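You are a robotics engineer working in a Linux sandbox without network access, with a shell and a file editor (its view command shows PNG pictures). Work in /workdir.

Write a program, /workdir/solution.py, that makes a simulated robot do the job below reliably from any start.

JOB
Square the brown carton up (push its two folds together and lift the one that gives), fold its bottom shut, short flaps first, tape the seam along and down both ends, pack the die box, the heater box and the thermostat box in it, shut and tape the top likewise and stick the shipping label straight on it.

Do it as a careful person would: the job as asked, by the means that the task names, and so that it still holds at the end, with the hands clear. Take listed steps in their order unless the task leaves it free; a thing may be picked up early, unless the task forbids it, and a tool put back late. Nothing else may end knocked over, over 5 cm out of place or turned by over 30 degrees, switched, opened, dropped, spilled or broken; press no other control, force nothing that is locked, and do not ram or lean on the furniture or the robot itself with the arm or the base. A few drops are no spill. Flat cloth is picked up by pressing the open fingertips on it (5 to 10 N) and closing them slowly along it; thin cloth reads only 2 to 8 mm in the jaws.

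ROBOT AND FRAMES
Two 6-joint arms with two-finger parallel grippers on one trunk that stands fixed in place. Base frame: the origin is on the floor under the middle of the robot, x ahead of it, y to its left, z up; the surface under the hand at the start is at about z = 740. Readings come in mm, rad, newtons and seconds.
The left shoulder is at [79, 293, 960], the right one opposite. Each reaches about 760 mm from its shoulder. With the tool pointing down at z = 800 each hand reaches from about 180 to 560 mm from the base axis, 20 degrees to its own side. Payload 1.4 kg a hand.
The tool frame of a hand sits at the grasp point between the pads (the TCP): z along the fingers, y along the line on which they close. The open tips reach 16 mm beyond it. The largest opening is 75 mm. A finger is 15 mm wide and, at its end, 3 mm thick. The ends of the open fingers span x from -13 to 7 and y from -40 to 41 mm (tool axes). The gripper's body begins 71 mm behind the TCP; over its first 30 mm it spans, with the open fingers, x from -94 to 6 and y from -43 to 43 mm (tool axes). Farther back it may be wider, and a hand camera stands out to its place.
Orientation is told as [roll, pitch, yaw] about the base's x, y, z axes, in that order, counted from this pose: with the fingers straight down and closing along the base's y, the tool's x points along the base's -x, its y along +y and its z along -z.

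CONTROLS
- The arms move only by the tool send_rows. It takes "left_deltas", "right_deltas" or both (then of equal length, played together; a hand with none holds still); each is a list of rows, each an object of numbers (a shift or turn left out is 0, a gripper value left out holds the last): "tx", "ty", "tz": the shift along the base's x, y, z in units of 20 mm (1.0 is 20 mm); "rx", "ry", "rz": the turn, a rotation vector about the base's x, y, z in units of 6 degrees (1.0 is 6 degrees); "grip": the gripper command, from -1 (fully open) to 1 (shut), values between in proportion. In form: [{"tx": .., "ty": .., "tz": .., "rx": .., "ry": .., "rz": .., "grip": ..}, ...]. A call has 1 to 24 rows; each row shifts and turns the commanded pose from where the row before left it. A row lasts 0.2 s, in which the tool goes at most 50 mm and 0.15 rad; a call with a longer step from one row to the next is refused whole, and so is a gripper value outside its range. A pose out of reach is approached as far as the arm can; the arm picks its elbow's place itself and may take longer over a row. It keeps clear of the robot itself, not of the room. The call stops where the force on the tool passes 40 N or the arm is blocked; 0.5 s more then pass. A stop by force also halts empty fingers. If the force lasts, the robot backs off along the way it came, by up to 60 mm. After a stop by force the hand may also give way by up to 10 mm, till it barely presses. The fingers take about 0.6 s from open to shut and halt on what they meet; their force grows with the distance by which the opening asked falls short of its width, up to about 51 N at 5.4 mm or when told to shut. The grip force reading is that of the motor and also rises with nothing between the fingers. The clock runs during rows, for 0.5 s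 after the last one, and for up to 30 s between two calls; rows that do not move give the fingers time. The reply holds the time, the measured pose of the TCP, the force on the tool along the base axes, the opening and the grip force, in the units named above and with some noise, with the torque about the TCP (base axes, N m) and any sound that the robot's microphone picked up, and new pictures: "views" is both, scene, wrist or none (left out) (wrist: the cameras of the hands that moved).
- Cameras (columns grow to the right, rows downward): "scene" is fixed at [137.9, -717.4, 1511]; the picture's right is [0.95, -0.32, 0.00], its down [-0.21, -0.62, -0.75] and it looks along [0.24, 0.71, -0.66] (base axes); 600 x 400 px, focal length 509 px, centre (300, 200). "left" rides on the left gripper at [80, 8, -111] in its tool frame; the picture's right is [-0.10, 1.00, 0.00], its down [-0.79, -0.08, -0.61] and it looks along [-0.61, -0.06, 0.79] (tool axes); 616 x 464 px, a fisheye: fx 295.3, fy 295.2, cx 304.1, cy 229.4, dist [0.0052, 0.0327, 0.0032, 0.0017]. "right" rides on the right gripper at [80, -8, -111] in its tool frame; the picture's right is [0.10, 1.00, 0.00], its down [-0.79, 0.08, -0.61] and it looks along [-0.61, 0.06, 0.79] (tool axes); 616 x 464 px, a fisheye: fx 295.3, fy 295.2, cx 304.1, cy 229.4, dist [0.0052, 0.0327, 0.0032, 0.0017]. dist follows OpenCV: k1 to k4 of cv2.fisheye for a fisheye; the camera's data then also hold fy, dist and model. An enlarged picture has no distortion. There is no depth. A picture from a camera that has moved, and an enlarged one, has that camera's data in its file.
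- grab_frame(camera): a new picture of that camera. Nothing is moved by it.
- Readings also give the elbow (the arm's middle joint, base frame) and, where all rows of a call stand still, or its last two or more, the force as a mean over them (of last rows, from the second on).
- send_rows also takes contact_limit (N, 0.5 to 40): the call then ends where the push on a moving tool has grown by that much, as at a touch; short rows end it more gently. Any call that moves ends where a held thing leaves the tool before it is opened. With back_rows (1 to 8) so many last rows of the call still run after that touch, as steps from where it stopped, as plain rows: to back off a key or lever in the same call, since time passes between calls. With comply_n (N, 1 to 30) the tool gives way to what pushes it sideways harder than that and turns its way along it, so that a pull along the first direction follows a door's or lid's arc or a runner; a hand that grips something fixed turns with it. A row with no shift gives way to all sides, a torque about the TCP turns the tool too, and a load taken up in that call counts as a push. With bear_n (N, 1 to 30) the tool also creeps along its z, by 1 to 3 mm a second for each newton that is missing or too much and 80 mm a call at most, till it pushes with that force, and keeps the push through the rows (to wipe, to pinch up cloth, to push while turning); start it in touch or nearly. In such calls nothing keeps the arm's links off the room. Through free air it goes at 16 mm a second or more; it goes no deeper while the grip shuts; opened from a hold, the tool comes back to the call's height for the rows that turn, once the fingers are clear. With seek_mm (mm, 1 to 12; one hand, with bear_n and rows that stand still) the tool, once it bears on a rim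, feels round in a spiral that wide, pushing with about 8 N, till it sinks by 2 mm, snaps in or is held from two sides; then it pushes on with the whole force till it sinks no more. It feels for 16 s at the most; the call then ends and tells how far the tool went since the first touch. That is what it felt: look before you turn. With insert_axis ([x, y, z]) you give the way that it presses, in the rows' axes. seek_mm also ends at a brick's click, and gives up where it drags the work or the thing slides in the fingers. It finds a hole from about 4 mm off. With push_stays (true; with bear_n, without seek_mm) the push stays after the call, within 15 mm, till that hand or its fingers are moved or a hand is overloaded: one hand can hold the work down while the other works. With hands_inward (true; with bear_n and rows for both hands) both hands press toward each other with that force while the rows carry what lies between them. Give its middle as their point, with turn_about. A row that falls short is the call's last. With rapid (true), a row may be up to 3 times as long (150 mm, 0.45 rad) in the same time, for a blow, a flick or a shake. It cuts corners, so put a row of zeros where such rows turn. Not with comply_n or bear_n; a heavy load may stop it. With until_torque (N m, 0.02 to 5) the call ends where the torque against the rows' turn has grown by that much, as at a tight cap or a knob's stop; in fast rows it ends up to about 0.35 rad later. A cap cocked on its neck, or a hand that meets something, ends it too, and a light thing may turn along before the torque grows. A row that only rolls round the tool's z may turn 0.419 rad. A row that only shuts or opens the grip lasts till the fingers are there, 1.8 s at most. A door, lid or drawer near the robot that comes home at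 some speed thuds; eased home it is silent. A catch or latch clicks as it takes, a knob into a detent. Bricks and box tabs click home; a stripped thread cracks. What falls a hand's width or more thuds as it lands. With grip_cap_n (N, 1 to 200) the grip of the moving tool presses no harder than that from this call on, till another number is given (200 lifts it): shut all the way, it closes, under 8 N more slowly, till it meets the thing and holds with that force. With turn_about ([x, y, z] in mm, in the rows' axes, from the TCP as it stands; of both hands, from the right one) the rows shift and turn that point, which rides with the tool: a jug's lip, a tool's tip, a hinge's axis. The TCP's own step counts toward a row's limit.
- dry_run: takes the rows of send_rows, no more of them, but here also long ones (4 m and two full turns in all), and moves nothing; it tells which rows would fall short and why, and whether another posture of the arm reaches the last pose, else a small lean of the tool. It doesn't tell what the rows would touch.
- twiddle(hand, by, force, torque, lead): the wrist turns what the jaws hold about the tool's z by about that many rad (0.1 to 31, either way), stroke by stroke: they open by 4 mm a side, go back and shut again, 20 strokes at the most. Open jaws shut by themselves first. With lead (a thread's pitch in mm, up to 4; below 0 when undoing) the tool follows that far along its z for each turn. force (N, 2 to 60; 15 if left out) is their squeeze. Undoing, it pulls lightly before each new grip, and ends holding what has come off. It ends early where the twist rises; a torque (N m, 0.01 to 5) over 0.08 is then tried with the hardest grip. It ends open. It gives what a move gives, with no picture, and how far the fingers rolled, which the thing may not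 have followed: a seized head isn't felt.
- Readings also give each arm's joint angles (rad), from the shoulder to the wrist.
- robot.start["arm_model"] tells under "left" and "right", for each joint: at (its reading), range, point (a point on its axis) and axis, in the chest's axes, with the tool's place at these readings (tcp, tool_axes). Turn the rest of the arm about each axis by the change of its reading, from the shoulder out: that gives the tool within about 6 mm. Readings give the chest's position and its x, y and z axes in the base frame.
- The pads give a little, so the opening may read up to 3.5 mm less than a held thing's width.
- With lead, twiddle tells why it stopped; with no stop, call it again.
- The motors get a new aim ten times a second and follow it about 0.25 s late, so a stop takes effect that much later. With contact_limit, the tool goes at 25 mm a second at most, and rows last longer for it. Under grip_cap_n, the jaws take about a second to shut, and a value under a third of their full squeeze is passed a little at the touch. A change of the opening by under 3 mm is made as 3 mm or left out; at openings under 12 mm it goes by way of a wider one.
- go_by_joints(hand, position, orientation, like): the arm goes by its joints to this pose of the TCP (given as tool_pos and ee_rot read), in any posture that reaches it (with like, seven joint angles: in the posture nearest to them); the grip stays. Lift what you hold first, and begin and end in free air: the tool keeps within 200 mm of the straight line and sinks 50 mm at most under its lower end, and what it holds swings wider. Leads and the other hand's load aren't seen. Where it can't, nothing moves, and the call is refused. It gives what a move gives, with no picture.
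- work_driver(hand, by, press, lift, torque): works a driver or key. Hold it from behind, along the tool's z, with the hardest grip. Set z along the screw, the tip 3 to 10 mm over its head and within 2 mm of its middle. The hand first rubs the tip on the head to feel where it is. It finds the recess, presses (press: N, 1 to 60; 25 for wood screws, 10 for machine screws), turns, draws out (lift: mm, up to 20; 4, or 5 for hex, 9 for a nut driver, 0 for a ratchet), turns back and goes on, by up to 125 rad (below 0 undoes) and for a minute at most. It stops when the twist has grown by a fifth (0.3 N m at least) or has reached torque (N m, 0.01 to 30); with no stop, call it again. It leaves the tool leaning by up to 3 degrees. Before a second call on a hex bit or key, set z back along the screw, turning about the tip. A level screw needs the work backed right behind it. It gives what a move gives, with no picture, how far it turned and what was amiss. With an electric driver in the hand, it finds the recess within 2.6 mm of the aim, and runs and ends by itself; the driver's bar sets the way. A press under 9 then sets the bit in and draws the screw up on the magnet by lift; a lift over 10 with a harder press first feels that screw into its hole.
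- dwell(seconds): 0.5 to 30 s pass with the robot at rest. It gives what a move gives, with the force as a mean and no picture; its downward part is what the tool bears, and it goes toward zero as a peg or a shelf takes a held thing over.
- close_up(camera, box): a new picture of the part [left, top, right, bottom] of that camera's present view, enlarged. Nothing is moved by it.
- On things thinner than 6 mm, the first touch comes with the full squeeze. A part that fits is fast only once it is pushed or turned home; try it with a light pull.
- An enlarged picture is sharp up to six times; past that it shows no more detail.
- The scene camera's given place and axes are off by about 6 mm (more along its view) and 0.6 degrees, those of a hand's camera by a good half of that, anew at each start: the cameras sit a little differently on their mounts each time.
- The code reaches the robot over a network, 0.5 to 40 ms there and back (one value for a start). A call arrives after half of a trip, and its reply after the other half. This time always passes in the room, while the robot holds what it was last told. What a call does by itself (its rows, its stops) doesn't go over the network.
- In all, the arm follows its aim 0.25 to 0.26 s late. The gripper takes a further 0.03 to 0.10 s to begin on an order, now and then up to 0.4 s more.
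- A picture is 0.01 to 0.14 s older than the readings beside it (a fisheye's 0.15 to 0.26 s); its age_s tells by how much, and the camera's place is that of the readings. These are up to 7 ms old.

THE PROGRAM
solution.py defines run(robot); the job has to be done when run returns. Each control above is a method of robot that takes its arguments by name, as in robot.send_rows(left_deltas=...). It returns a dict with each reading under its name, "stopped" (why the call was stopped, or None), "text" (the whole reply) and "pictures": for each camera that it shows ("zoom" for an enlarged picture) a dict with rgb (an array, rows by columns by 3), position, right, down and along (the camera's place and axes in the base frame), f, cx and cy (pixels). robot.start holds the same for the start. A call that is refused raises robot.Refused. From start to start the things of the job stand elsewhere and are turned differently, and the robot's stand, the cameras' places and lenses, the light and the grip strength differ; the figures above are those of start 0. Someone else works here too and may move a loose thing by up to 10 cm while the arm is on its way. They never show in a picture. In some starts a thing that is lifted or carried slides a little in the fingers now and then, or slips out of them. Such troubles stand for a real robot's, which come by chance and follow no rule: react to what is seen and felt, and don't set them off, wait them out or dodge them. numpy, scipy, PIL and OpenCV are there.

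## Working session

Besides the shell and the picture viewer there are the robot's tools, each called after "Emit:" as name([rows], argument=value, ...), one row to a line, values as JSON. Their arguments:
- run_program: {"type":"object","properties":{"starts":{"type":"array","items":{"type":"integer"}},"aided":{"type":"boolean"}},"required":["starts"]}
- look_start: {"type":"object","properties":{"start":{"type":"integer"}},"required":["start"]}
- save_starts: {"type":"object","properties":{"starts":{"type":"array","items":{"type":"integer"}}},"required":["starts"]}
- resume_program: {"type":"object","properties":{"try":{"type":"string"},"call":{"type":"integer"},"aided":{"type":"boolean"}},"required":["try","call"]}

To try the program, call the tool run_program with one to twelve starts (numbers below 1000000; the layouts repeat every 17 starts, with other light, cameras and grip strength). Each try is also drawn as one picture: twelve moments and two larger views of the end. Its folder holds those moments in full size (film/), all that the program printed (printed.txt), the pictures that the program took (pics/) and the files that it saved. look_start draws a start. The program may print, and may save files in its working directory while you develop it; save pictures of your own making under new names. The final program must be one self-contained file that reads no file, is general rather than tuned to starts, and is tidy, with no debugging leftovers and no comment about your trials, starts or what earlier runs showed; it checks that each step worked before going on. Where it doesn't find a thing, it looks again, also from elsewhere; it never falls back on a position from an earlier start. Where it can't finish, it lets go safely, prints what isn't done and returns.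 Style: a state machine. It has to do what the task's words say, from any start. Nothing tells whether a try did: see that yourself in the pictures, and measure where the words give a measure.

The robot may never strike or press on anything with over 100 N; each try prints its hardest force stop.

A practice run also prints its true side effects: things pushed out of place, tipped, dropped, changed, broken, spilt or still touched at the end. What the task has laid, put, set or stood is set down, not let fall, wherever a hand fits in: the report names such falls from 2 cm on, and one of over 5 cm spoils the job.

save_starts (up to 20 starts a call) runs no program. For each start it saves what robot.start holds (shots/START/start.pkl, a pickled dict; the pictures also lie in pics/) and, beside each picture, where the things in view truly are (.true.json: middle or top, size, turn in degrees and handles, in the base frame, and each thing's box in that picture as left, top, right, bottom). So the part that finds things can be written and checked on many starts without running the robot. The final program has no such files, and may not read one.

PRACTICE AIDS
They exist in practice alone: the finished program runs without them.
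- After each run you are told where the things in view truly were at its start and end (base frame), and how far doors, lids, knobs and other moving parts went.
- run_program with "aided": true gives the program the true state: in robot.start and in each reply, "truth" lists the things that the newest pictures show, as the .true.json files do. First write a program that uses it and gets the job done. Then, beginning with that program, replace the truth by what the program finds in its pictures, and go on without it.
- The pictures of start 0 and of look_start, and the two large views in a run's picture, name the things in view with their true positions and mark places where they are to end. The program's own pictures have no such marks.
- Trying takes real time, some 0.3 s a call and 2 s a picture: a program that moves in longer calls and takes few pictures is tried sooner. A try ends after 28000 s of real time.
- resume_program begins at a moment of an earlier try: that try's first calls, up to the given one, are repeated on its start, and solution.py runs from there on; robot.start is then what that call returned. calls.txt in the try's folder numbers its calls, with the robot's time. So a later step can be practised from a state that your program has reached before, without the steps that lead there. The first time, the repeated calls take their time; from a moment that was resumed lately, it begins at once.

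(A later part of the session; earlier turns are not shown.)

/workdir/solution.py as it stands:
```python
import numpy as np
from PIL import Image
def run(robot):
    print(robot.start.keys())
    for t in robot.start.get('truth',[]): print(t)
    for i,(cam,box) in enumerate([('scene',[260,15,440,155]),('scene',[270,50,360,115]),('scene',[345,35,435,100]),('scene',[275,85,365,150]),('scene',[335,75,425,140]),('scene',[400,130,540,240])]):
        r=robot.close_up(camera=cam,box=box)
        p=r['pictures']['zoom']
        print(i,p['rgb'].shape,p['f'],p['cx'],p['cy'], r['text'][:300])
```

Emit:
run_program(starts=[9], aided=true)

```text
start 9: the program ran to its end; ended at 0 s after 6 calls; force stops 0; side effects: none; picture: runs/002_start9/film.png
truly, at the start (base frame, mm): brown carton middle [420.0, -150.0, 742.0], turned -98.0 degrees; die box middle [254.0, 74.0, 760.0], turned -20.0 degrees; brown carton inside top [376.0, -144.0, 813.0], turned -98.0 degrees; heater box middle [304.0, 228.0, 758.0], turned -44.0 degrees; thermostat box middle [379.0, 88.0, 759.0], turned 90.0 degrees; shipping label middle [468.0, 97.0, 815.0], turned -101.0 degrees; brown carton back bottom flap middle [315.0, -277.0, 751.0], turned to 0.0 degrees (shut 90.0, open 0.0); brown carton front bottom flap middle [335.0, -138.0, 742.0], turned to 0.0 degrees (shut 90.0, open 0.0); brown carton back wall middle [400.0, -289.0, 751.0], turned to 178.0 degrees (shut 90.0, open 0.0); brown carton left bottom flap middle [343.0, -109.0, 748.0], turned to 0.0 degrees (shut 90.0, open 0.0); brown carton left wall middle [424.0, -120.0, 748.0], turned to 2.0 degrees (shut 90.0, open 0.0); label feeder middle [494.0, 92.0, 777.0], turned -101.0 degrees; brown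 carton back top flap middle [486.0, -301.0, 751.0], turned to 0.0 degrees (shut 90.0, open 0.0); brown carton front top flap middle [506.0, -162.0, 742.0], turned to 0.0 degrees (shut 90.0, open 0.0); brown carton left top flap middle [506.0, -132.0, 748.0], turned to 0.0 degrees (shut 90.0, open 0.0); leaflet middle [692.0, -260.0, 873.0], turned -84.0 degrees
truly, at the end (base frame, mm): brown carton middle [420.0, -150.0, 742.0], turned -98.0 degrees; die box middle [254.0, 74.0, 760.0], turned -20.0 degrees; brown carton inside top [376.0, -144.0, 813.0], turned -98.0 degrees; heater box middle [304.0, 228.0, 758.0], turned -44.0 degrees; thermostat box middle [379.0, 88.0, 759.0], turned 90.0 degrees; shipping label middle [468.0, 97.0, 815.0], turned -101.0 degrees; brown carton back bottom flap middle [315.0, -277.0, 751.0], turned to 0.0 degrees (shut 90.0, open 0.0); brown carton front bottom flap middle [335.0, -138.0, 742.0], turned to 0.0 degrees (shut 90.0, open 0.0); brown carton back wall middle [400.0, -289.0, 751.0], turned to 178.0 degrees (shut 90.0, open 0.0); brown carton left bottom flap middle [343.0, -109.0, 748.0], turned to 0.0 degrees (shut 90.0, open 0.0); brown carton left wall middle [424.0, -120.0, 748.0], turned to 2.0 degrees (shut 90.0, open 0.0); label feeder middle [494.0, 92.0, 777.0], turned -101.0 degrees; brown carton back top flap middle [486.0, -301.0, 751.0], turned to 0.0 degrees (shut 90.0, open 0.0); brown carton front top flap middle [506.0, -162.0, 742.0], turned to 0.0 degrees (shut 90.0, open 0.0); brown carton left top flap middle [506.0, -132.0, 748.0], turned to 0.0 degrees (shut 90.0, open 0.0); leaflet middle [692.0, -260.0, 873.0], turned -84.0 degrees
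truly, parts that move: brown carton back bottom flap turns from 90 (shut) to 0 (open) degrees: 0 at the start, 0 to 0 on the way, 0 at the end; brown carton front bottom flap turns from 90 (shut) to 0 (open) degrees: 0 at the start, 0 to 0 on the way, 0 at the end; brown carton back wall turns from 90 (shut) to 0 (open) degrees: 178 at the start, 178 to 178 on the way, 178 at the end; brown carton left bottom flap turns from 90 (shut) to 0 (open) degrees: 0 at the start, 0 to 0 on the way, 0 at the end; brown carton left wall turns from 90 (shut) to 0 (open) degrees: 2 at the start, 2 to 2 on the way, 2 at the end; brown carton back top flap turns from 90 (shut) to 0 (open) degrees: 0 at the start, 0 to 0 on the way, 0 at the end; brown carton front top flap turns from 90 (shut) to 0 (open) degrees: 0 at the start, 0 to 0 on the way, 0 at the end; brown carton left top flap turns from 90 (shut) to 0 (open) degrees: 0 at the start, 0 to 0 on the way, 0 at the end
ack bottom flap', 'centre': [315.0, -277.0, 751.0], 'handles': [[283.0, -305.0, 751.0]], 'moves': 'turns', 'axis': [-0.14, -0.99, 0.0], 'pivot': [350.0, -282.0, 751.0], 'now': 0.0, 'shut_open': [90.0, 0.0]}
{'name': 'brown carton front bottom flap', 'centre': [335.0, -138.0, 742.0], 'handles': [[312.0, -102.0, 742.0]], 'moves': 'turns', 'axis': [0.14, 0.99, 0.0], 'pivot': [370.0, -143.0, 742.0], 'now': 0.0, 'shut_open': [90.0, 0.0]}
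{'name': 'brown carton back wall', 'centre': [400.0, -289.0, 751.0], 'moves': 'turns', 'axis': [-0.99, 0.14, 0.0], 'pivot': [386.0, -388.0, 749.0], 'now': 178.0, 'shut_open': [90.0, 0.0]}
{'name': 'brown carton left bottom flap', 'centre': [343.0, -109.0, 748.0], 'handles': [[313.0, -127.0, 749.0]], 'moves': 'turns', 'axis': [-0.14, -0.99, 0.03], 'pivot': [378.0, -114.0, 748.0], 'now': 0.0, 'shut_open': [90.0, 0.0]}
{'name': 'brown carton left wall', 'centre': [424.0, -120.0, 748.0], 'moves': 'turns', 'axis': [-0.99, 0.14, 0.0], 'pivot': [414.0, -190.0, 749.0], 'now': 2.0, 'shut_open': [90.0, 0.0]}
{'name': 'label feeder', 'centre': [494.0, 92.0, 777.0], 'size': [120.0, 118.0, 75.0], 'yaw': -101.0, 'tilt': 0, 'foot_top_z': [740.0, 815.0]}
{'name': 'brown carton back top flap', 'centre': [486.0, -301.0, 751.0], 'handles': [[513.0, -305.0, 751.0]], 'moves': 'turns', 'axis': [0.14, 0.99, 0.0], 'pivot': [450.0, -296.0, 751.0], 'now': 0.0, 'shut_open': [90.0, 0.0]}
{'name': 'brown carton front top flap', 'centre': [506.0, -162.0, 742.0], 'handles': [[533.0, -166.0, 742.0]], 'moves': 'turns', 'axis': [-0.14, -0.99, 0.0], 'pivot': [470.0, -157.0, 742.0], 'now': 0.0, 'shut_open': [90.0, 0.0]}
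{'name': 'brown carton left top flap', 'centre': [506.0, -132.0, 748.0], 'handles': [[533.0, -136.0, 748.0]], 'moves': 'turns', 'axis': [0.14, 0.99, -0.03], 'pivot': [471.0, -127.0, 748.0], 'now': 0.0, 'shut_open': [90.0, 0.0]}
{'name': 'leaflet', 'centre': [692.0, -260.0, 873.0], 'size': [420.0, 193.0, 265.0], 'yaw': -84.0, 'tilt': 0, 'foot_top_z': [740.0, 1005.0]}
0 (400, 600, 3) 1570.0 157.1 528.6 2.86 times; it has an f, cx and cy of its own
1 (400, 600, 3) 3381.5 207.7 923.1 6.15 times; it has an f, cx and cy of its own
2 (400, 600, 3) 3381.5 -253.8 1015.4 6.15 times; it has an f, cx and cy of its own
3 (400, 600, 3) 3381.5 176.9 707.7 6.15 times; it has an f, cx and cy of its own
4 (400, 600, 3) 3381.5 -192.3 769.2 6.15 times; it has an f, cx and cy of its own
5 (400, 600, 3) 1998.2 -318.2 254.5 3.64 times; it has an f, cx and cy of its own
```

```bash
cd /workdir; ls -R runs/002_start9; cat runs/002_start9/calls.txt; head -c 1500 runs/002_start9/printed.txt; mkdir -p tools; cat > tools/mont.py <<'EOF'
#!/usr/bin/env python3
import sys
from PIL import Image, ImageDraw
# usage: mont.py out cols width files...
out=sys.argv[1]; cols=int(sys.argv[2]); w=int(sys.argv[3]); fs=sys.argv[4:]
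ims=[Image.open(f).convert('RGB') for f in fs]
ims=[i.resize((w,int(i.height*w/i.width)),Image.LANCZOS) for i in ims]
h=max(i.height for i in ims)
rows=(len(ims)+cols-1)//cols
W=Image.new('RGB',(cols*w,rows*h))
for k,(i,f) in enumerate(zip(ims,fs)):
    d=ImageDraw.Draw(i); d.rectangle([0,0,150,12],fill=(0,0,0)); d.text((2,0),f.split('/')[-1][:-4],fill=(255,255,0))
    W.paste(i,((k%cols)*w,(k//cols)*h))
W.save(out)
EOF
python3 tools/mont.py pics/m.png 3 600 runs/002_start9/pics/*zoom*.png
```

```text
runs/002_start9:
calls.txt
film
film.png
pics
printed.txt
solution.py

runs/002_start9/film:
00_0s.png
01_0s.png
02_0s.png
03_0s.png
04_0s.png
05_0s.png
06_0s.png
07_0s.png
08_0s.png
09_0s.png
10_0s.png
11_0s.png

runs/002_start9/pics:
000_left.json
000_left.png
000_right.json
000_right.png
000_scene.json
000_scene.png
001_zoom.json
001_zoom.png
002_zoom.json
002_zoom.png
003_zoom.json
003_zoom.png
004_zoom.json
004_zoom.png
005_zoom.json
005_zoom.png
006_zoom.json
006_zoom.png
1 0.1 s close_up
2 0.1 s close_up
3 0.1 s close_up
4 0.1 s close_up
5 0.2 s close_up
6 0.2 s close_up
dict_keys(['stopped', 'text', 'clock', 'left_tool_pos', 'left_ee_rot', 'left_contact_force', 'left_ft_torque', 'left_finger_gap', 'left_gripper_force', 'left_joint angles', 'left_elbow', 'right_tool_pos', 'right_ee_rot', 'right_contact_force', 'right_ft_torque', 'right_finger_gap', 'right_gripper_force', 'right_joint angles', 'right_elbow', 'chest position', 'chest axes', 'truth', 'pictures', 'arm_model'])
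{'name': 'brown carton', 'centre': [420.0, -150.0, 742.0], 'size': [200.0, 101.0, 4.0], 'yaw': -98.0, 'tilt': 0, 'foot_top_z': [740.0, 743.0]}
{'name': 'die box', 'centre': [254.0, 74.0, 760.0], 'size': [110.0, 52.0, 40.0], 'yaw': -20.0, 'tilt': 0, 'foot_top_z': [740.0, 780.0]}
{'name': 'brown carton inside', 'top': [376.0, -144.0, 813.0], 'size': [188.0, 128.0], 'yaw': -98.0}
{'name': 'heater box', 'centre': [304.0, 228.0, 758.0], 'size': [115.0, 46.0, 36.0], 'yaw': -44.0, 'tilt': 0, 'foot_top_z': [740.0, 776.0]}
{'name': 'thermostat box', 'centre': [379.0, 88.0, 759.0], 'size': [62.0, 46.0, 38.0], 'yaw': 90.0, 'tilt': 0, 'foot_top_z': [740.0, 778.0]}
{'name': 'shipping label', 'centre': [468.0, 97.0, 815.0], 'size': [76.0, 114.0, 0.0], 'yaw': -101.0, 'tilt': 0, 'foot_top_z': [814.0, 816.0]}
{'name': 'brown carton back bottom flap', 'centre': [315.0, -277.0, 751.0], 'handles': [[283.0, -305.0, 751.0]], 'moves': 'turns', 'axis': [-0.14, -0.99, 0.0], 'pivot': [350.0, -282.0, 751.0], 'now': 0.0, 'shut_open': [90.0, 0.0]}
{'name': 'brown carton front bottom flap', 'centre': [3
```

View /workdir/pics/m.png

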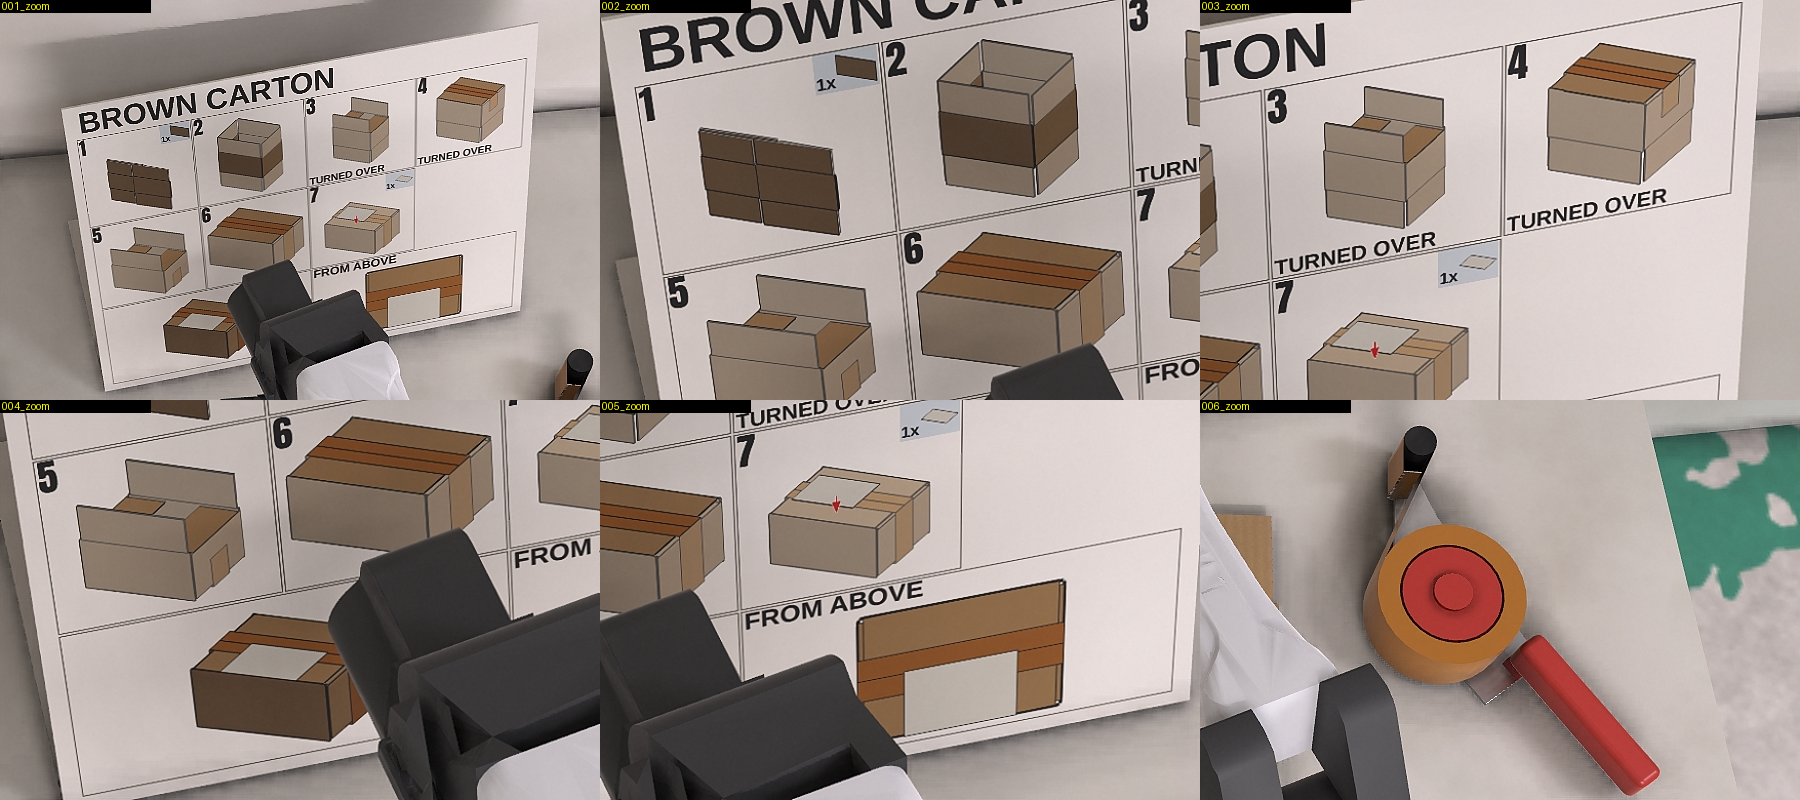

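```bash
cd /workdir; mkdir -p dev; cat > dev/base.py <<'EOF'
import math, time
import numpy as np
import cv2
from scipy.spatial.transform import Rotation as Rot

DOWN = np.diag([-1.0, 1.0, -1.0])
EX, EY, EZ = np.eye(3)
def V(*a): return np.array(a, float)
def rot(axis, deg): return Rot.from_rotvec(np.asarray(axis, float)/np.linalg.norm(axis)*math.radians(deg)).as_matrix()
def rz(deg): return rot(EZ, deg)
def unit(v): return np.asarray(v, float)/np.linalg.norm(v)
def rpy_to_R(rpy): return Rot.from_euler('xyz', rpy).as_matrix() @ DOWN
def R_to_rpy(R): return Rot.from_matrix(R @ DOWN).as_euler('xyz')
def logR(R): return Rot.from_matrix(R).as_rotvec()
def expR(v): return Rot.from_rotvec(v).as_matrix()
def frame(z, y=None, x=None):
    z = unit(z)
    if y is not None:
        x = unit(np.cross(y, z))
    else:
        x = unit(np.asarray(x, float) - z*np.dot(x, z))
    return np.column_stack([x, np.cross(z, x), z])
np.set_printoptions(precision=1, suppress=True, linewidth=200)

class Bot:
    def __init__(s, robot):
        s.r = robot; s.last = robot.start; s.n = 0
        s.cmd = {h: s.pose(h) for h in ('left', 'right')}
        s.grip = {h: None for h in ('left', 'right')}
        s.T = {}
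        s.note(robot.start)
    def note(s, r):
        for t in r.get('truth', []) or []: s.T[t['name'].replace('brown carton ', '')] = t
        if 'left_tool_pos' in r: s.last = r
        return r
    def pose(s, h):
        return V(*s.last[h+'_tool_pos']), rpy_to_R(s.last[h+'_ee_rot'])
    def call(s, name, **kw):
        s.n += 1
        return s.note(getattr(s.r, name)(**kw))
    def move(s, left=None, right=None, speed=200, wspeed=40, hold=0, **kw):
        """left/right: list of waypoints (p, R[, grip]); same count"""
        way = {h: w for h, w in (('left', left), ('right', right)) if w is not None}
        way = {h: (w if isinstance(w, list) else [w]) for h, w in way.items()}
        rows = {h: [] for h in way}
        for k in range(max(len(w) for w in way.values())):
            n = 1; seg = {}
            for h, w in way.items():
                t = w[min(k, len(w)-1)]
                p0, R0 = s.cmd[h]
                p = p0 if t[0] is None else np.asarray(t[0], float); R = R0 if t[1] is None else t[1]
                seg[h] = (p-p0, logR(R @ R0.T), t[2] if len(t) > 2 else None)
                n = max(n, math.ceil(np.linalg.norm(seg[h][0])/(min(speed,245)*0.2)), math.ceil(np.degrees(np.linalg.norm(seg[h][1]))/(min(wspeed,42)*0.2)))
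                s.cmd[h] = (p, R)
            for h, (d, w, g) in seg.items():
                for i in range(n):
                    row = dict(zip(('tx','ty','tz','rx','ry','rz'), map(float, np.r_[d/n/20, np.degrees(w)/n/6])))
                    if g is not None: row['grip'] = float(g)
                    rows[h].append(row)
        for h in rows: rows[h] += [{'tx': 0.0}]*hold
        N = len(next(iter(rows.values())))
        for i in range(0, N, 24):
            r = s.call('send_rows', **{h+'_deltas': rows[h][i:i+24] for h in rows}, **kw)
            if r['stopped']:
                print('STOPPED', r['stopped'])
                for h in rows: s.cmd[h] = s.pose(h)
                break
        return r
    def show(s, tag='', hands=('left','right')):
        for h in hands:
            p, R = s.pose(h); pc, Rc = s.cmd[h]
            print(f"[{s.n}] {tag} {h[0]} t={s.last['clock']:.1f} p={p} e={p-pc} er={np.degrees(logR(R@Rc.T))} F={V(*s.last[h+'_contact_force'])} gap={s.last[h+'_finger_gap']}")
    def pic(s, cam):
        return s.call('grab_frame', camera=cam)['pictures'][cam]
    def zoom(s, cam, box):
        return s.call('close_up', camera=cam, box=[int(v) for v in box])['pictures']['zoom']
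EOF
cat > dev/e1.py <<'EOF'
def run(robot):
    b = Bot(robot)
    t0=time.time()
    g = b.T['red tape gun']; c = V(*g['centre']); yaw = g['yaw']
    print(g)
    R = rz(yaw) @ DOWN
    u = rz(yaw) @ EX; v = rz(yaw) @ EY
    r=b.move(right=(c + V(0,0,160) - 0*u, R)); b.show('above', ['right']); print(r['text']); print(time.time()-t0)
    b.move(right=(None,None), hold=4); b.show('hold', ['right']); print(time.time()-t0)
    b.move(right=(None,None), hold=4); b.show('hold', ['right'])
    R2 = rot(v, 25) @ R
    R2 = rot(v, 10) @ R
    b.move(right=(c + V(0,0,110) + 0*u, R2)); b.show('above', ['right']); print(time.time()-t0)
    p=b.pic('right'); print(time.time()-t0)
    b.move(right=(c + V(0,0,70) + 130*u, R2)); b.show('above', ['right'])
    b.pic('right'); b.zoom('right',[150,0,450,230])
    # from the side
    for sgn in (1,-1):
        R3 = rot(u, sgn*45) @ R
        b.move(right=(c + V(0,0,130) + 100*u - sgn*v*80, R3)); b.show('side', ['right'])
        b.move(right=(c + V(0,0,70) + 100*u - sgn*v*100, R3)); b.show('side', ['right'])
        b.pic('right'); b.zoom('right',[150,0,450,230])
        b.move(right=(c + V(0,0,130) + 100*u - sgn*v*80, R3)); b.show('side', ['right'])
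    print(time.time()-t0)
EOF
cat > mk.sh <<'EOF'
#!/bin/bash
cd /workdir; out=solution.py; : > $out; for f in "$@"; do cat dev/$f.py >> $out; echo >> $out; done; python3 -m py_compile $out
EOF
chmod +x mk.sh; ./mk.sh base e1
```

```text
(no output)
```

Emit:
run_program(starts=[2], aided=true)

```text
start 2: the program ran to its end; ended at 13 s after 18 calls; force stops 0; side effects: none; picture: runs/003_start2/film.png
truly, at the start (base frame, mm): brown carton middle [430.0, -14.0, 742.0], turned -98.0 degrees; die box middle [592.0, 103.0, 760.0], turned -47.0 degrees; brown carton inside top [386.0, -8.0, 813.0], turned -98.0 degrees; heater box middle [343.0, 170.0, 758.0], turned -16.0 degrees; thermostat box middle [296.0, 374.0, 759.0], turned -28.0 degrees; shipping label middle [463.0, 330.0, 815.0], turned -116.0 degrees; red tape gun middle [392.0, -423.0, 769.0], turned 6.0 degrees; label feeder middle [486.0, 319.0, 777.0], turned -116.0 degrees; brown carton left bottom flap middle [353.0, 26.0, 748.0], turned to 0.0 degrees (shut 90.0, open 0.0); brown carton left wall middle [434.0, 16.0, 748.0], turned to 2.0 degrees (shut 90.0, open 0.0); brown carton front bottom flap middle [345.0, -3.0, 742.0], turned to 0.0 degrees (shut 90.0, open 0.0); brown carton right bottom flap middle [326.0, -172.0, 744.0], turned to -0.0 degrees (shut 90.0, open 0.0); brown carton right wall middle [408.0, -183.0, 744.0], turned to 2.0 degrees (shut 90.0, open 0.0); brown carton back bottom flap middle [327.0, -142.0, 751.0], turned to 0.0 degrees (shut 90.0, open 0.0); brown carton left top flap middle [516.0, 5.0, 748.0], turned to 0.0 degrees (shut 90.0, open 0.0); brown carton back wall middle [412.0, -153.0, 751.0], turned to 178.0 degrees (shut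 90.0, open 0.0)
truly, at the end (base frame, mm): brown carton middle [430.0, -14.0, 742.0], turned -98.0 degrees; die box middle [592.0, 103.0, 760.0], turned -47.0 degrees; brown carton inside top [386.0, -8.0, 813.0], turned -98.0 degrees; heater box middle [343.0, 170.0, 758.0], turned -16.0 degrees; thermostat box middle [296.0, 374.0, 759.0], turned -28.0 degrees; shipping label middle [463.0, 330.0, 815.0], turned -116.0 degrees; red tape gun middle [392.0, -423.0, 769.0], turned 6.0 degrees; brown carton back top flap middle [498.0, -164.0, 751.0], turned to 0.0 degrees (shut 90.0, open 0.0); brown carton back wall middle [412.0, -153.0, 751.0], turned to 178.0 degrees (shut 90.0, open 0.0); brown carton right bottom flap middle [326.0, -172.0, 744.0], turned to -0.0 degrees (shut 90.0, open 0.0); brown carton back bottom flap middle [327.0, -142.0, 751.0], turned to 0.0 degrees (shut 90.0, open 0.0); label feeder middle [486.0, 319.0, 777.0], turned -116.0 degrees; leaflet middle [718.0, -209.0, 873.0], turned -97.0 degrees; brown carton left bottom flap middle [353.0, 26.0, 748.0], turned to 0.0 degrees (shut 90.0, open 0.0); brown carton left wall middle [434.0, 16.0, 748.0], turned to 2.0 degrees (shut 90.0, open 0.0); brown carton front bottom flap middle [345.0, -3.0, 742.0], turned to 0.0 degrees (shut 90.0, open 0.0)
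truly, parts that move: brown carton left bottom flap turns from 90 (shut) to 0 (open) degrees: 0 at the start, 0 to 0 on the way, 0 at the end; brown carton left wall turns from 90 (shut) to 0 (open) degrees: 2 at the start, 2 to 2 on the way, 2 at the end; brown carton front bottom flap turns from 90 (shut) to 0 (open) degrees: 0 at the start, 0 to 0 on the way, 0 at the end; brown carton right bottom flap turns from 90 (shut) to 0 (open) degrees: -0 at the start, -0 to -0 on the way, -0 at the end; brown carton right wall turns from 90 (shut) to 0 (open) degrees: 2 at the start, 2 to 2 on the way, 2 at the end; brown carton back bottom flap turns from 90 (shut) to 0 (open) degrees: 0 at the start, 0 to 0 on the way, 0 at the end; brown carton left top flap turns from 90 (shut) to 0 (open) degrees: 0 at the start, 0 to 0 on the way, 0 at the end; brown carton back wall turns from 90 (shut) to 0 (open) degrees: 178 at the start, 178 to 178 on the way, 178 at the end
{'name': 'red tape gun', 'centre': [392.0, -423.0, 769.0], 'size': [307.0, 125.0, 58.0], 'yaw': 6.0, 'tilt': 0, 'foot_top_z': [740.0, 798.0], 'handles': [[301.0, -449.0, 769.0]]}
[1] above r t=1.3 p=[ 383.9 -422.2  931.7] e=[-8.1  0.8  2.7] er=[-0.   0.3 -1.2] F=[-2.8  1.1 -1.4] gap=75.0
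clock: 1.3
left_tool_pos: [335.7, 213.1, 953.6]
left_ee_rot: [-0.006, -0.017, -0.007]
left_contact_force: [-0.2, 0.6, -0.2]
left_ft_torque: [-0.02, 0.02, -0.01]
left_finger_gap: 75.0
left_gripper_force: 0.1
left_joint angles: [0.267, 0.213, 0.0, 1.689, 1.22, 1.571, 0.26]
left_elbow: [133.0, 280.0, 1218.1]
right_tool_pos: [383.9, -422.2, 931.7]
right_ee_rot: [0.0, 0.005, 0.084]
right_contact_force: [-2.8, 1.1, -1.4]
right_ft_torque: [0.01, 0.01, -0.02]
right_finger_gap: 75.0
right_gripper_force: 0.0
right_joint angles: [-0.311, 0.457, 0.0, 1.454, 1.236, 1.573, -0.394]
right_elbow: [190.0, -342.2, 1197.1]
right joints allow a turn about the tool's z of: [2.618, -1.571]
chest position: [-0.1, -0.0, 959.9]
chest axes: [[1.0, 0.0, 0.0], [0.0, 1.0, 0.0], [0.0, 0.0, 1.0]]
0.7248337268829346
[2] hold r t=2.8 p=[ 384.9 -422.9  932.4] e=[-7.1  0.1  3.4] er=[-0.1  0.1 -1.1] F=[-2.3  0.7 -0.7] gap=75.0
1.5023958683013916
[3] hold r t=4.3 p=[ 385.1 -422.9  932.5] e=[-6.9  0.1  3.5] er=[-0.1  0.1 -1. ] F=[-3.9  1.1 -0.8] gap=75.0
[4] above r t=5.3 p=[ 389.7 -420.4  878.9] e=[-2.3  2.6 -0.1] er=[ 1.4 -0.6  0.2] F=[-3.   0.7 -1.5] gap=75.0
2.744100570678711
3.4410133361816406
[6] above r t=6.4 p=[ 485.2 -416.4  858.5] e=[-36.1  -7.   19.5] er=[-0.1 -3.1  0.8] F=[-4.3  0.1  0.2] gap=75.0
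[9] side r t=7.2 p=[ 482.5 -417.7  860.8] e=[-17.3  74.4 -38.2] er=[-45.4   2.    3.1] F=[1.7 0.2 1.4] gap=75.0
[10] side r t=8.2 p=[ 474.3 -434.6  812.3] e=[-27.6  77.4 -26.7] er=[-44.5   4.4   3.1] F=[0.7 0.3 8.4] gap=75.0
[13] side r t=9.3 p=[ 471.5 -420.4  834.4] e=[-28.3  71.7 -64.6] er=[-43.9   5.4   5. ] F=[-0.4  0.8 -1.6] gap=75.0
[14] side r t=11.4 p=[ 463.8 -314.7  853.3] e=[-19.3  18.3 -45.7] er=[-7.8  4.5 -6.7] F=[-4.1 -1.5  0.4] gap=75.0
[15] side r t=12.3 p=[ 454.6 -302.7  800.8] e=[-26.4  10.4 -38.2] er=[-10.3   6.8  -6.3] F=[-3.8 -2.5  0.6] gap=75.0
[18] side r t=13.3 p=[ 464.5 -314.8  838.1] e=[-18.6  18.2 -60.9] er=[-9.1  3.9 -7.7] F=[2.2 0.4 0.3] gap=75.0
12.865526914596558
```

```bash
cd /workdir; ls runs/003_start2/pics; python3 tools/mont.py pics/m.png 3 616 runs/003_start2/pics/0{05,07,08,11,12,16,17}*.png
```

```text
000_left.json
000_left.png
000_right.json
000_right.png
000_scene.json
000_scene.png
006_right.json
006_right.png
008_right.json
008_right.png
009_zoom.json
009_zoom.png
012_right.json
012_right.png
013_zoom.json
013_zoom.png
018_right.json
018_right.png
019_zoom.json
019_zoom.png
Traceback (most recent call last):
  File "/workdir/tools/mont.py", line 6, in <module>
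    ims=[Image.open(f).convert('RGB') for f in fs]
         ~~~~~~~~~~^^^
    fp = builtins.open(filename, "rb")
FileNotFoundError: [Errno 2] No such file or directory: 'runs/003_start2/pics/005*.png'
```

View /workdir/pics/m.png

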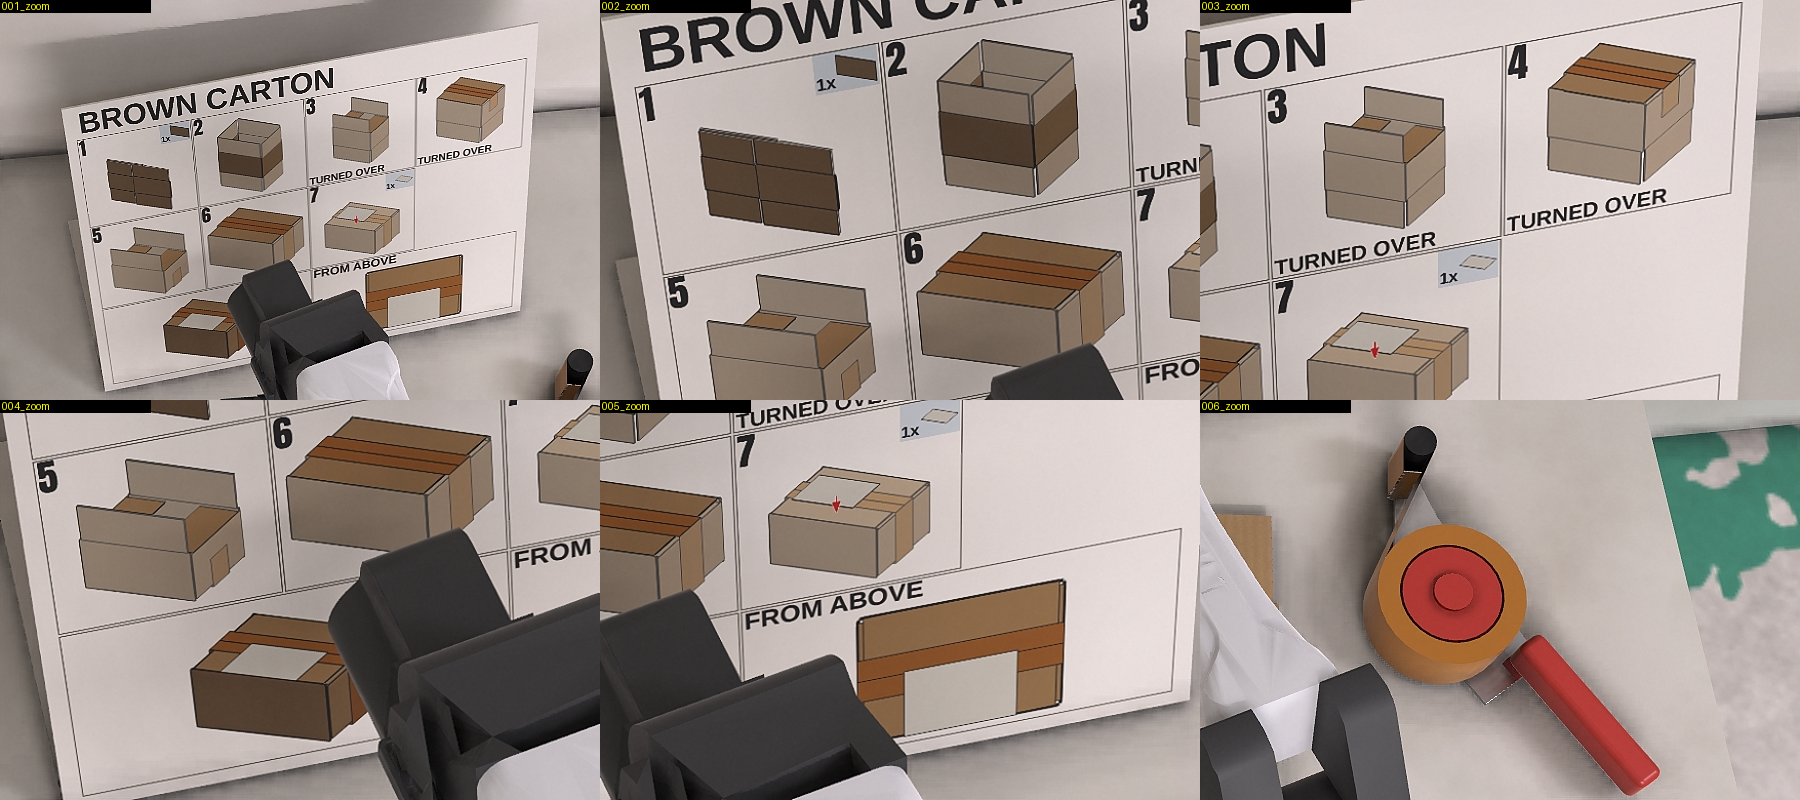

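```bash
cd /workdir; cat runs/003_start2/calls.txt | head -20; python3 tools/mont.py pics/m.png 3 616 runs/003_start2/pics/0{06,08,09,12,13,19}*.png
```

```text
1 1.3 s send_rows
2 2.8 s send_rows
3 4.3 s send_rows
4 5.3 s send_rows
5 5.3 s grab_frame
6 6.4 s send_rows
7 6.4 s grab_frame
8 6.5 s close_up
9 7.2 s send_rows
10 8.2 s send_rows
11 8.2 s grab_frame
12 8.2 s close_up
13 9.3 s send_rows
14 11.4 s send_rows
15 12.3 s send_rows
16 12.3 s grab_frame
17 12.4 s close_up
18 13.3 s send_rows
```

View /workdir/pics/m.png

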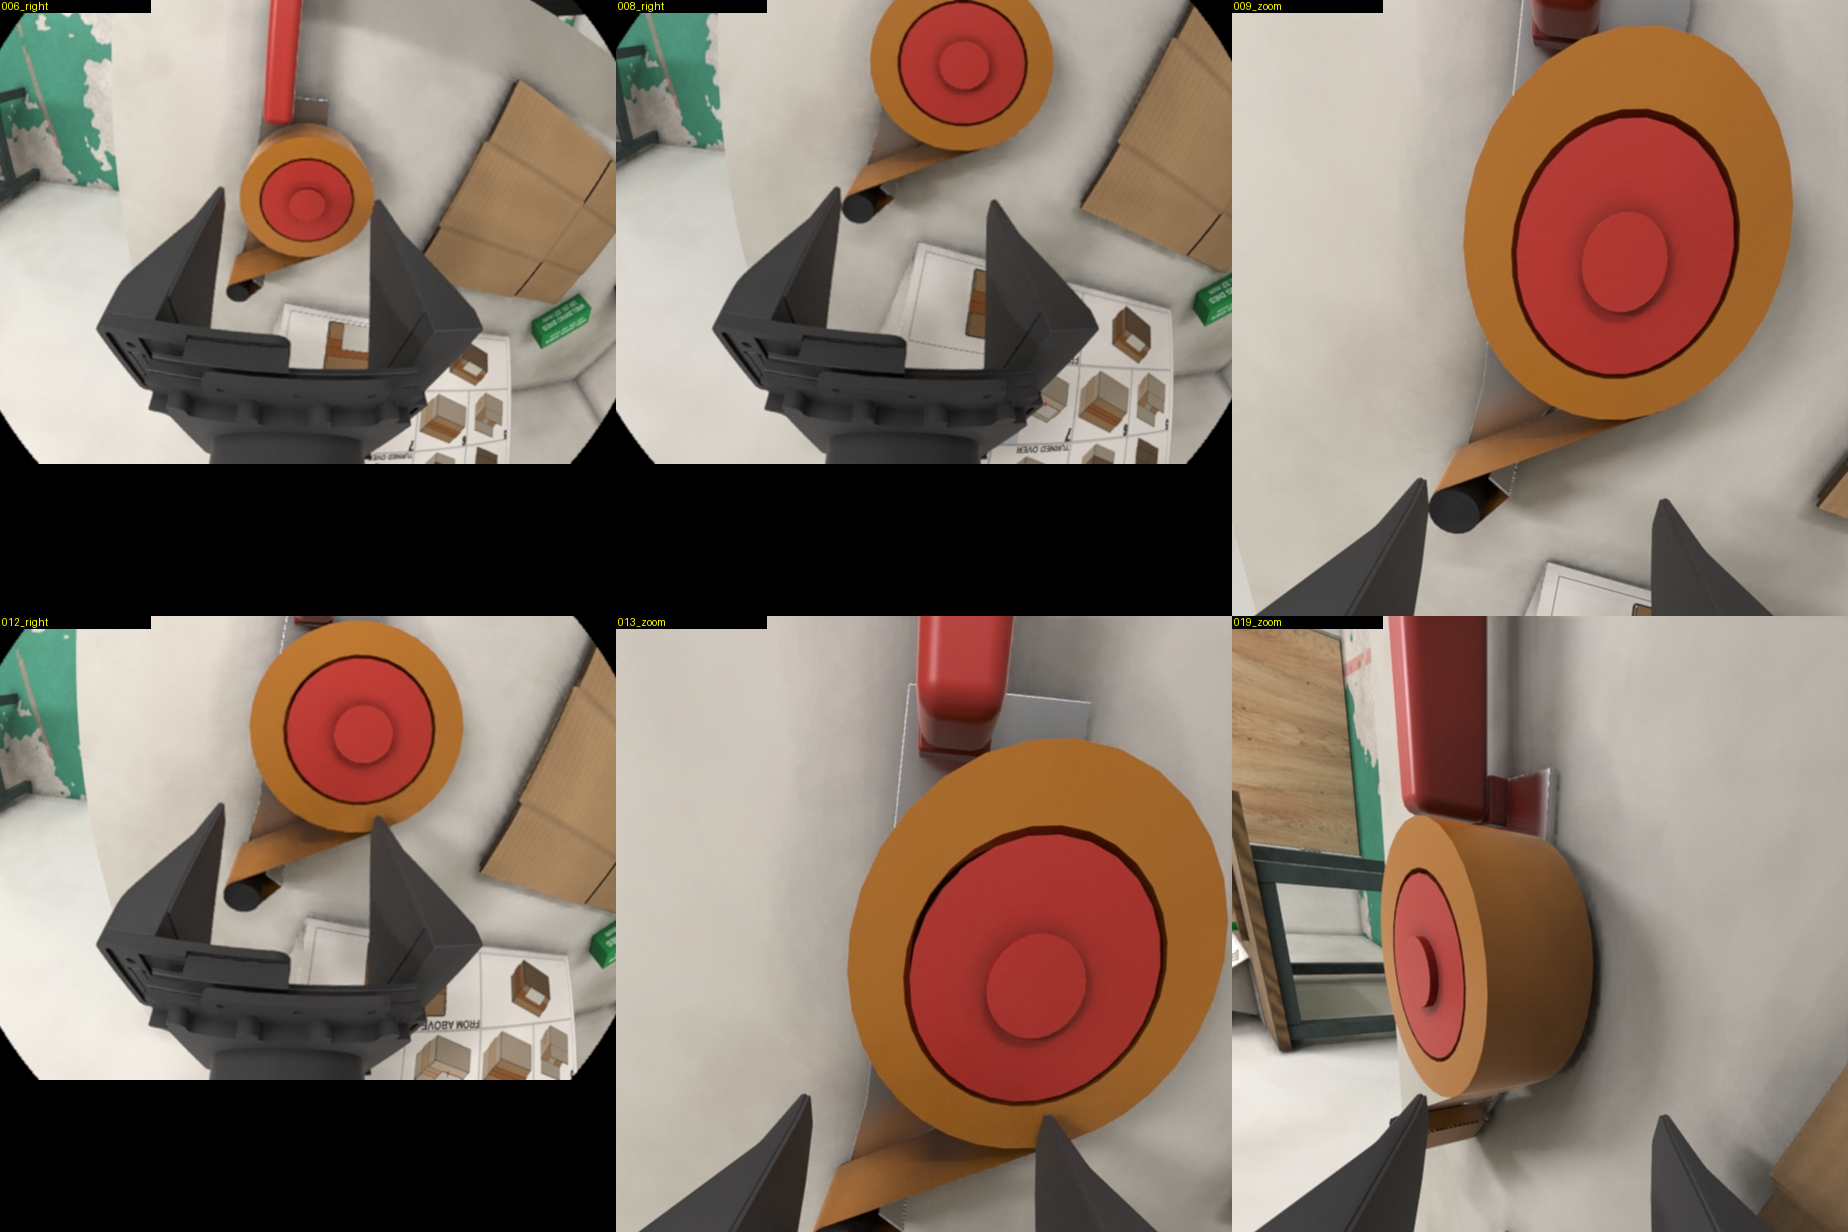

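```bash
cd /workdir; cat > dev/e2.py <<'EOF'
def proj(pic, P):
    d = np.asarray(P,float)-pic['position']
    x,y,z = d@pic['right'], d@pic['down'], d@pic['along']
    return V(pic['cx']+pic['f']*x/z, pic['cy']+pic['f']*y/z)
def run(robot):
    b = Bot(robot)
    g = b.T['red tape gun']; c = V(*g['centre']); yaw = g['yaw']
    u = rz(yaw) @ EX; v = rz(yaw) @ EY
    pic = robot.start['pictures']['scene']
    q = proj(pic, c+130*u-20*v)
    b.zoom('scene',[q[0]-45,q[1]-30,q[0]+45,q[1]+30])
    q = proj(pic, c)
    b.zoom('scene',[q[0]-120,q[1]-80,q[0]+120,q[1]+80])
    for n in ('shipping label',):
        q = proj(pic, b.T[n]['centre'])
        b.zoom('scene',[q[0]-75,q[1]-50,q[0]+75,q[1]+50])
EOF
./mk.sh base e2
cat > dev/kin.py <<'EOF'
class Arm:
    J = [0, 1, 3, 4, 5, 6]
    def __init__(s, model, chest):
        s.at = V(*model['at'])[s.J]
        s.lim = np.array(model['range'])[s.J]
        s.pt = np.array(model['point'])[s.J] + chest
        s.ax = np.array([unit(model['axis'][j]) for j in s.J])
        s.tcp = V(*model['tcp']) + chest
        u, _, vt = np.linalg.svd(np.array(model['tool_axes']).T)
        s.R0 = u @ vt
        s.K = [np.array([[0, -a[2], a[1]], [a[2], 0, -a[0]], [-a[1], a[0], 0]]) for a in s.ax]
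        s.K2 = [k @ k for k in s.K]
    def fk(s, q):
        R = np.eye(3); t = np.zeros(3); pts = []; axs = []
        for i in range(6):
            pts.append(R @ s.pt[i] + t); axs.append(R @ s.ax[i])
            a = q[i] - s.at[i]
            Ri = np.eye(3) + math.sin(a)*s.K[i] + (1-math.cos(a))*s.K2[i]
            t = t + R @ (s.pt[i] - Ri @ s.pt[i]); R = R @ Ri
        return R @ s.tcp + t, R @ s.R0, np.array(pts), np.array(axs)
    def ik(s, p, R, q=None, margin=0.0, iters=60):
        q = s.at.copy() if q is None else np.array(q)
        for _ in range(iters):
            pc, Rc, pts, axs = s.fk(q)
            e = np.r_[(p-pc)/200, logR(R @ Rc.T)]
            if np.abs(e).max() < 1e-3: return q, True
            Jm = np.vstack([np.cross(axs, pc-pts).T/200, axs.T])
            dq = Jm.T @ np.linalg.solve(Jm @ Jm.T + 1e-3*np.eye(6), e)
            dq *= min(1, 0.4/np.abs(dq).max())
            q = np.clip(q+dq, s.lim[:, 0]+margin, s.lim[:, 1]-margin)
        return q, False
EOF
cat > tools/env.py <<'EOF'
import pickle, sys
sys.path.insert(0,'/workdir')
exec(open('/workdir/dev/base.py').read()); exec(open('/workdir/dev/kin.py').read())
st=pickle.load(open('/workdir/shots/0/start.pkl','rb'))
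ARM={h:Arm(st['arm_model'][h],V(*st['chest position'])) for h in ('left','right')}
EOF
python3 - <<'EOF'
exec(open('/workdir/tools/env.py').read())
import pickle
for s in range(17):
    d=pickle.load(open(f'/workdir/shots/{s}/start.pkl','rb')); print(s,d['chest position'],d['left_tool_pos'],d['right_tool_pos'], d['arm_model']['right']['point'][0], d['pictures']['left']['f'], d['pictures']['scene']['f'])
A=ARM['right']
print(A.fk(V(-0.311, 0.457, 1.454, 1.236, 1.573, -0.394))[0])
# reach in the radial plane for pitch (0 = down, + = pointing outward)
for pitch in (-30,-15,0,15,30,45,60,75,90):
    out=[]
    for z in (745,800,850,900,950,1000,1050,1100,1150):
        ok=[r for r in range(60,760,10) if A.ik(V(60+r,-300,z), rot(EY,-pitch)@DOWN,iters=25)[1]]
        out.append(f'{z}:{ok[0]}-{ok[-1]}' if ok else f'{z}:none')
    print(pitch,' '.join(out))
EOF
```

```text
0 [-0.1, 0.1, 960.1] [358.2, 172.6, 954.8] [344.1, -191.6, 954.1] [60.0, -300.0, -40.9] 295.3 509.3
1 [0.1, 0.1, 959.9] [311.8, 113.4, 975.6] [307.4, -134.2, 988.5] [60.0, -300.0, -40.9] 295.3 549.5
2 [-0.1, -0.0, 959.9] [335.4, 213.0, 953.6] [292.1, -406.7, 950.4] [60.0, -300.0, -40.9] 295.3 549.5
3 [-0.0, 0.0, 959.9] [353.1, 177.0, 954.2] [315.5, -103.7, 954.2] [60.0, -300.0, -40.9] 295.3 426.4
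4 [-0.0, -0.0, 959.9] [340.1, 203.1, 953.5] [262.1, -84.1, 1004.2] [60.0, -300.0, -40.9] 295.3 517.3
5 [0.0, -0.2, 960.1] [306.1, 142.6, 992.5] [303.3, -136.2, 998.9] [60.0, -300.0, -40.9] 295.3 494.4
6 [0.2, 0.0, 960.2] [290.0, 172.4, 988.3] [267.7, -73.6, 1008.1] [60.0, -300.0, -40.9] 295.3 549.5
7 [-0.1, -0.1, 960.1] [358.9, 168.7, 953.7] [269.8, -55.2, 984.2] [60.0, -300.0, -40.9] 295.3 549.5
8 [0.0, -0.0, 960.1] [320.1, 85.4, 956.5] [313.5, -116.8, 953.6] [60.0, -300.0, -40.9] 295.3 549.5
9 [-0.1, 0.1, 959.9] [310.4, 117.9, 954.7] [340.1, -200.0, 954.6] [60.0, -300.0, -40.9] 295.3 549.5
10 [0.0, 0.0, 960.1] [304.6, 137.6, 1011.0] [313.7, -107.5, 955.1] [60.0, -300.0, -40.9] 295.3 549.5
11 [-0.0, 0.0, 960.0] [353.8, 180.7, 954.0] [316.3, -107.7, 954.3] [60.0, -300.0, -40.9] 295.3 549.5
12 [-0.1, -0.0, 959.9] [326.8, 226.7, 951.9] [269.1, -29.0, 955.2] [60.0, -300.0, -40.9] 295.3 541.3
13 [0.1, -0.1, 960.1] [311.4, 124.6, 981.6] [305.8, -130.9, 953.8] [60.0, -300.0, -40.9] 295.3 426.8
14 [0.0, -0.1, 959.9] [278.3, 189.7, 1021.5] [324.4, -80.4, 953.8] [60.0, -300.0, -40.9] 295.3 549.5
15 [0.1, -0.1, 959.9] [308.5, 252.2, 1012.1] [271.3, -48.3, 954.3] [60.0, -300.0, -40.9] 295.3 454.0
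16 [-0.1, -0.1, 960.0] [321.3, 85.0, 955.5] [293.3, -158.2, 976.4] [60.0, -300.0, -40.9] 295.3 475.3
[ 383.6 -422.1  931.8]
-30 745:60-360 800:60-340 850:60-310 900:60-260 950:60-170 1000:none 1050:none 1100:none 1150:none
-15 745:60-430 800:60-420 850:60-390 900:60-360 950:60-300 1000:none 1050:none 1100:none 1150:none
0 745:60-490 800:60-480 850:60-470 900:60-450 950:60-410 1000:100-350 1050:none 1100:none 1150:none
15 745:120-550 800:60-540 850:60-530 900:60-520 950:60-500 1000:70-460 1050:120-410 1100:none 1150:none
30 745:190-610 800:150-610 850:70-600 900:60-580 950:60-560 1000:60-540 1050:80-500 1100:120-460 1150:220-360
45 745:250-670 800:240-670 850:140-660 900:110-650 950:70-630 1000:60-610 1050:60-580 1100:70-540 1150:110-490
60 745:330-710 800:300-720 850:280-720 900:180-710 950:160-700 1000:110-680 1050:60-650 1100:60-620 1150:60-580
75 745:470-740 800:420-750 850:340-750 900:320-750 950:220-740 1000:190-730 1050:160-710 1100:70-690 1150:60-660
90 745:590-740 800:570-750 850:530-750 900:470-750 950:340-750 1000:240-750 1050:220-750 1100:180-740 1150:120-720
```

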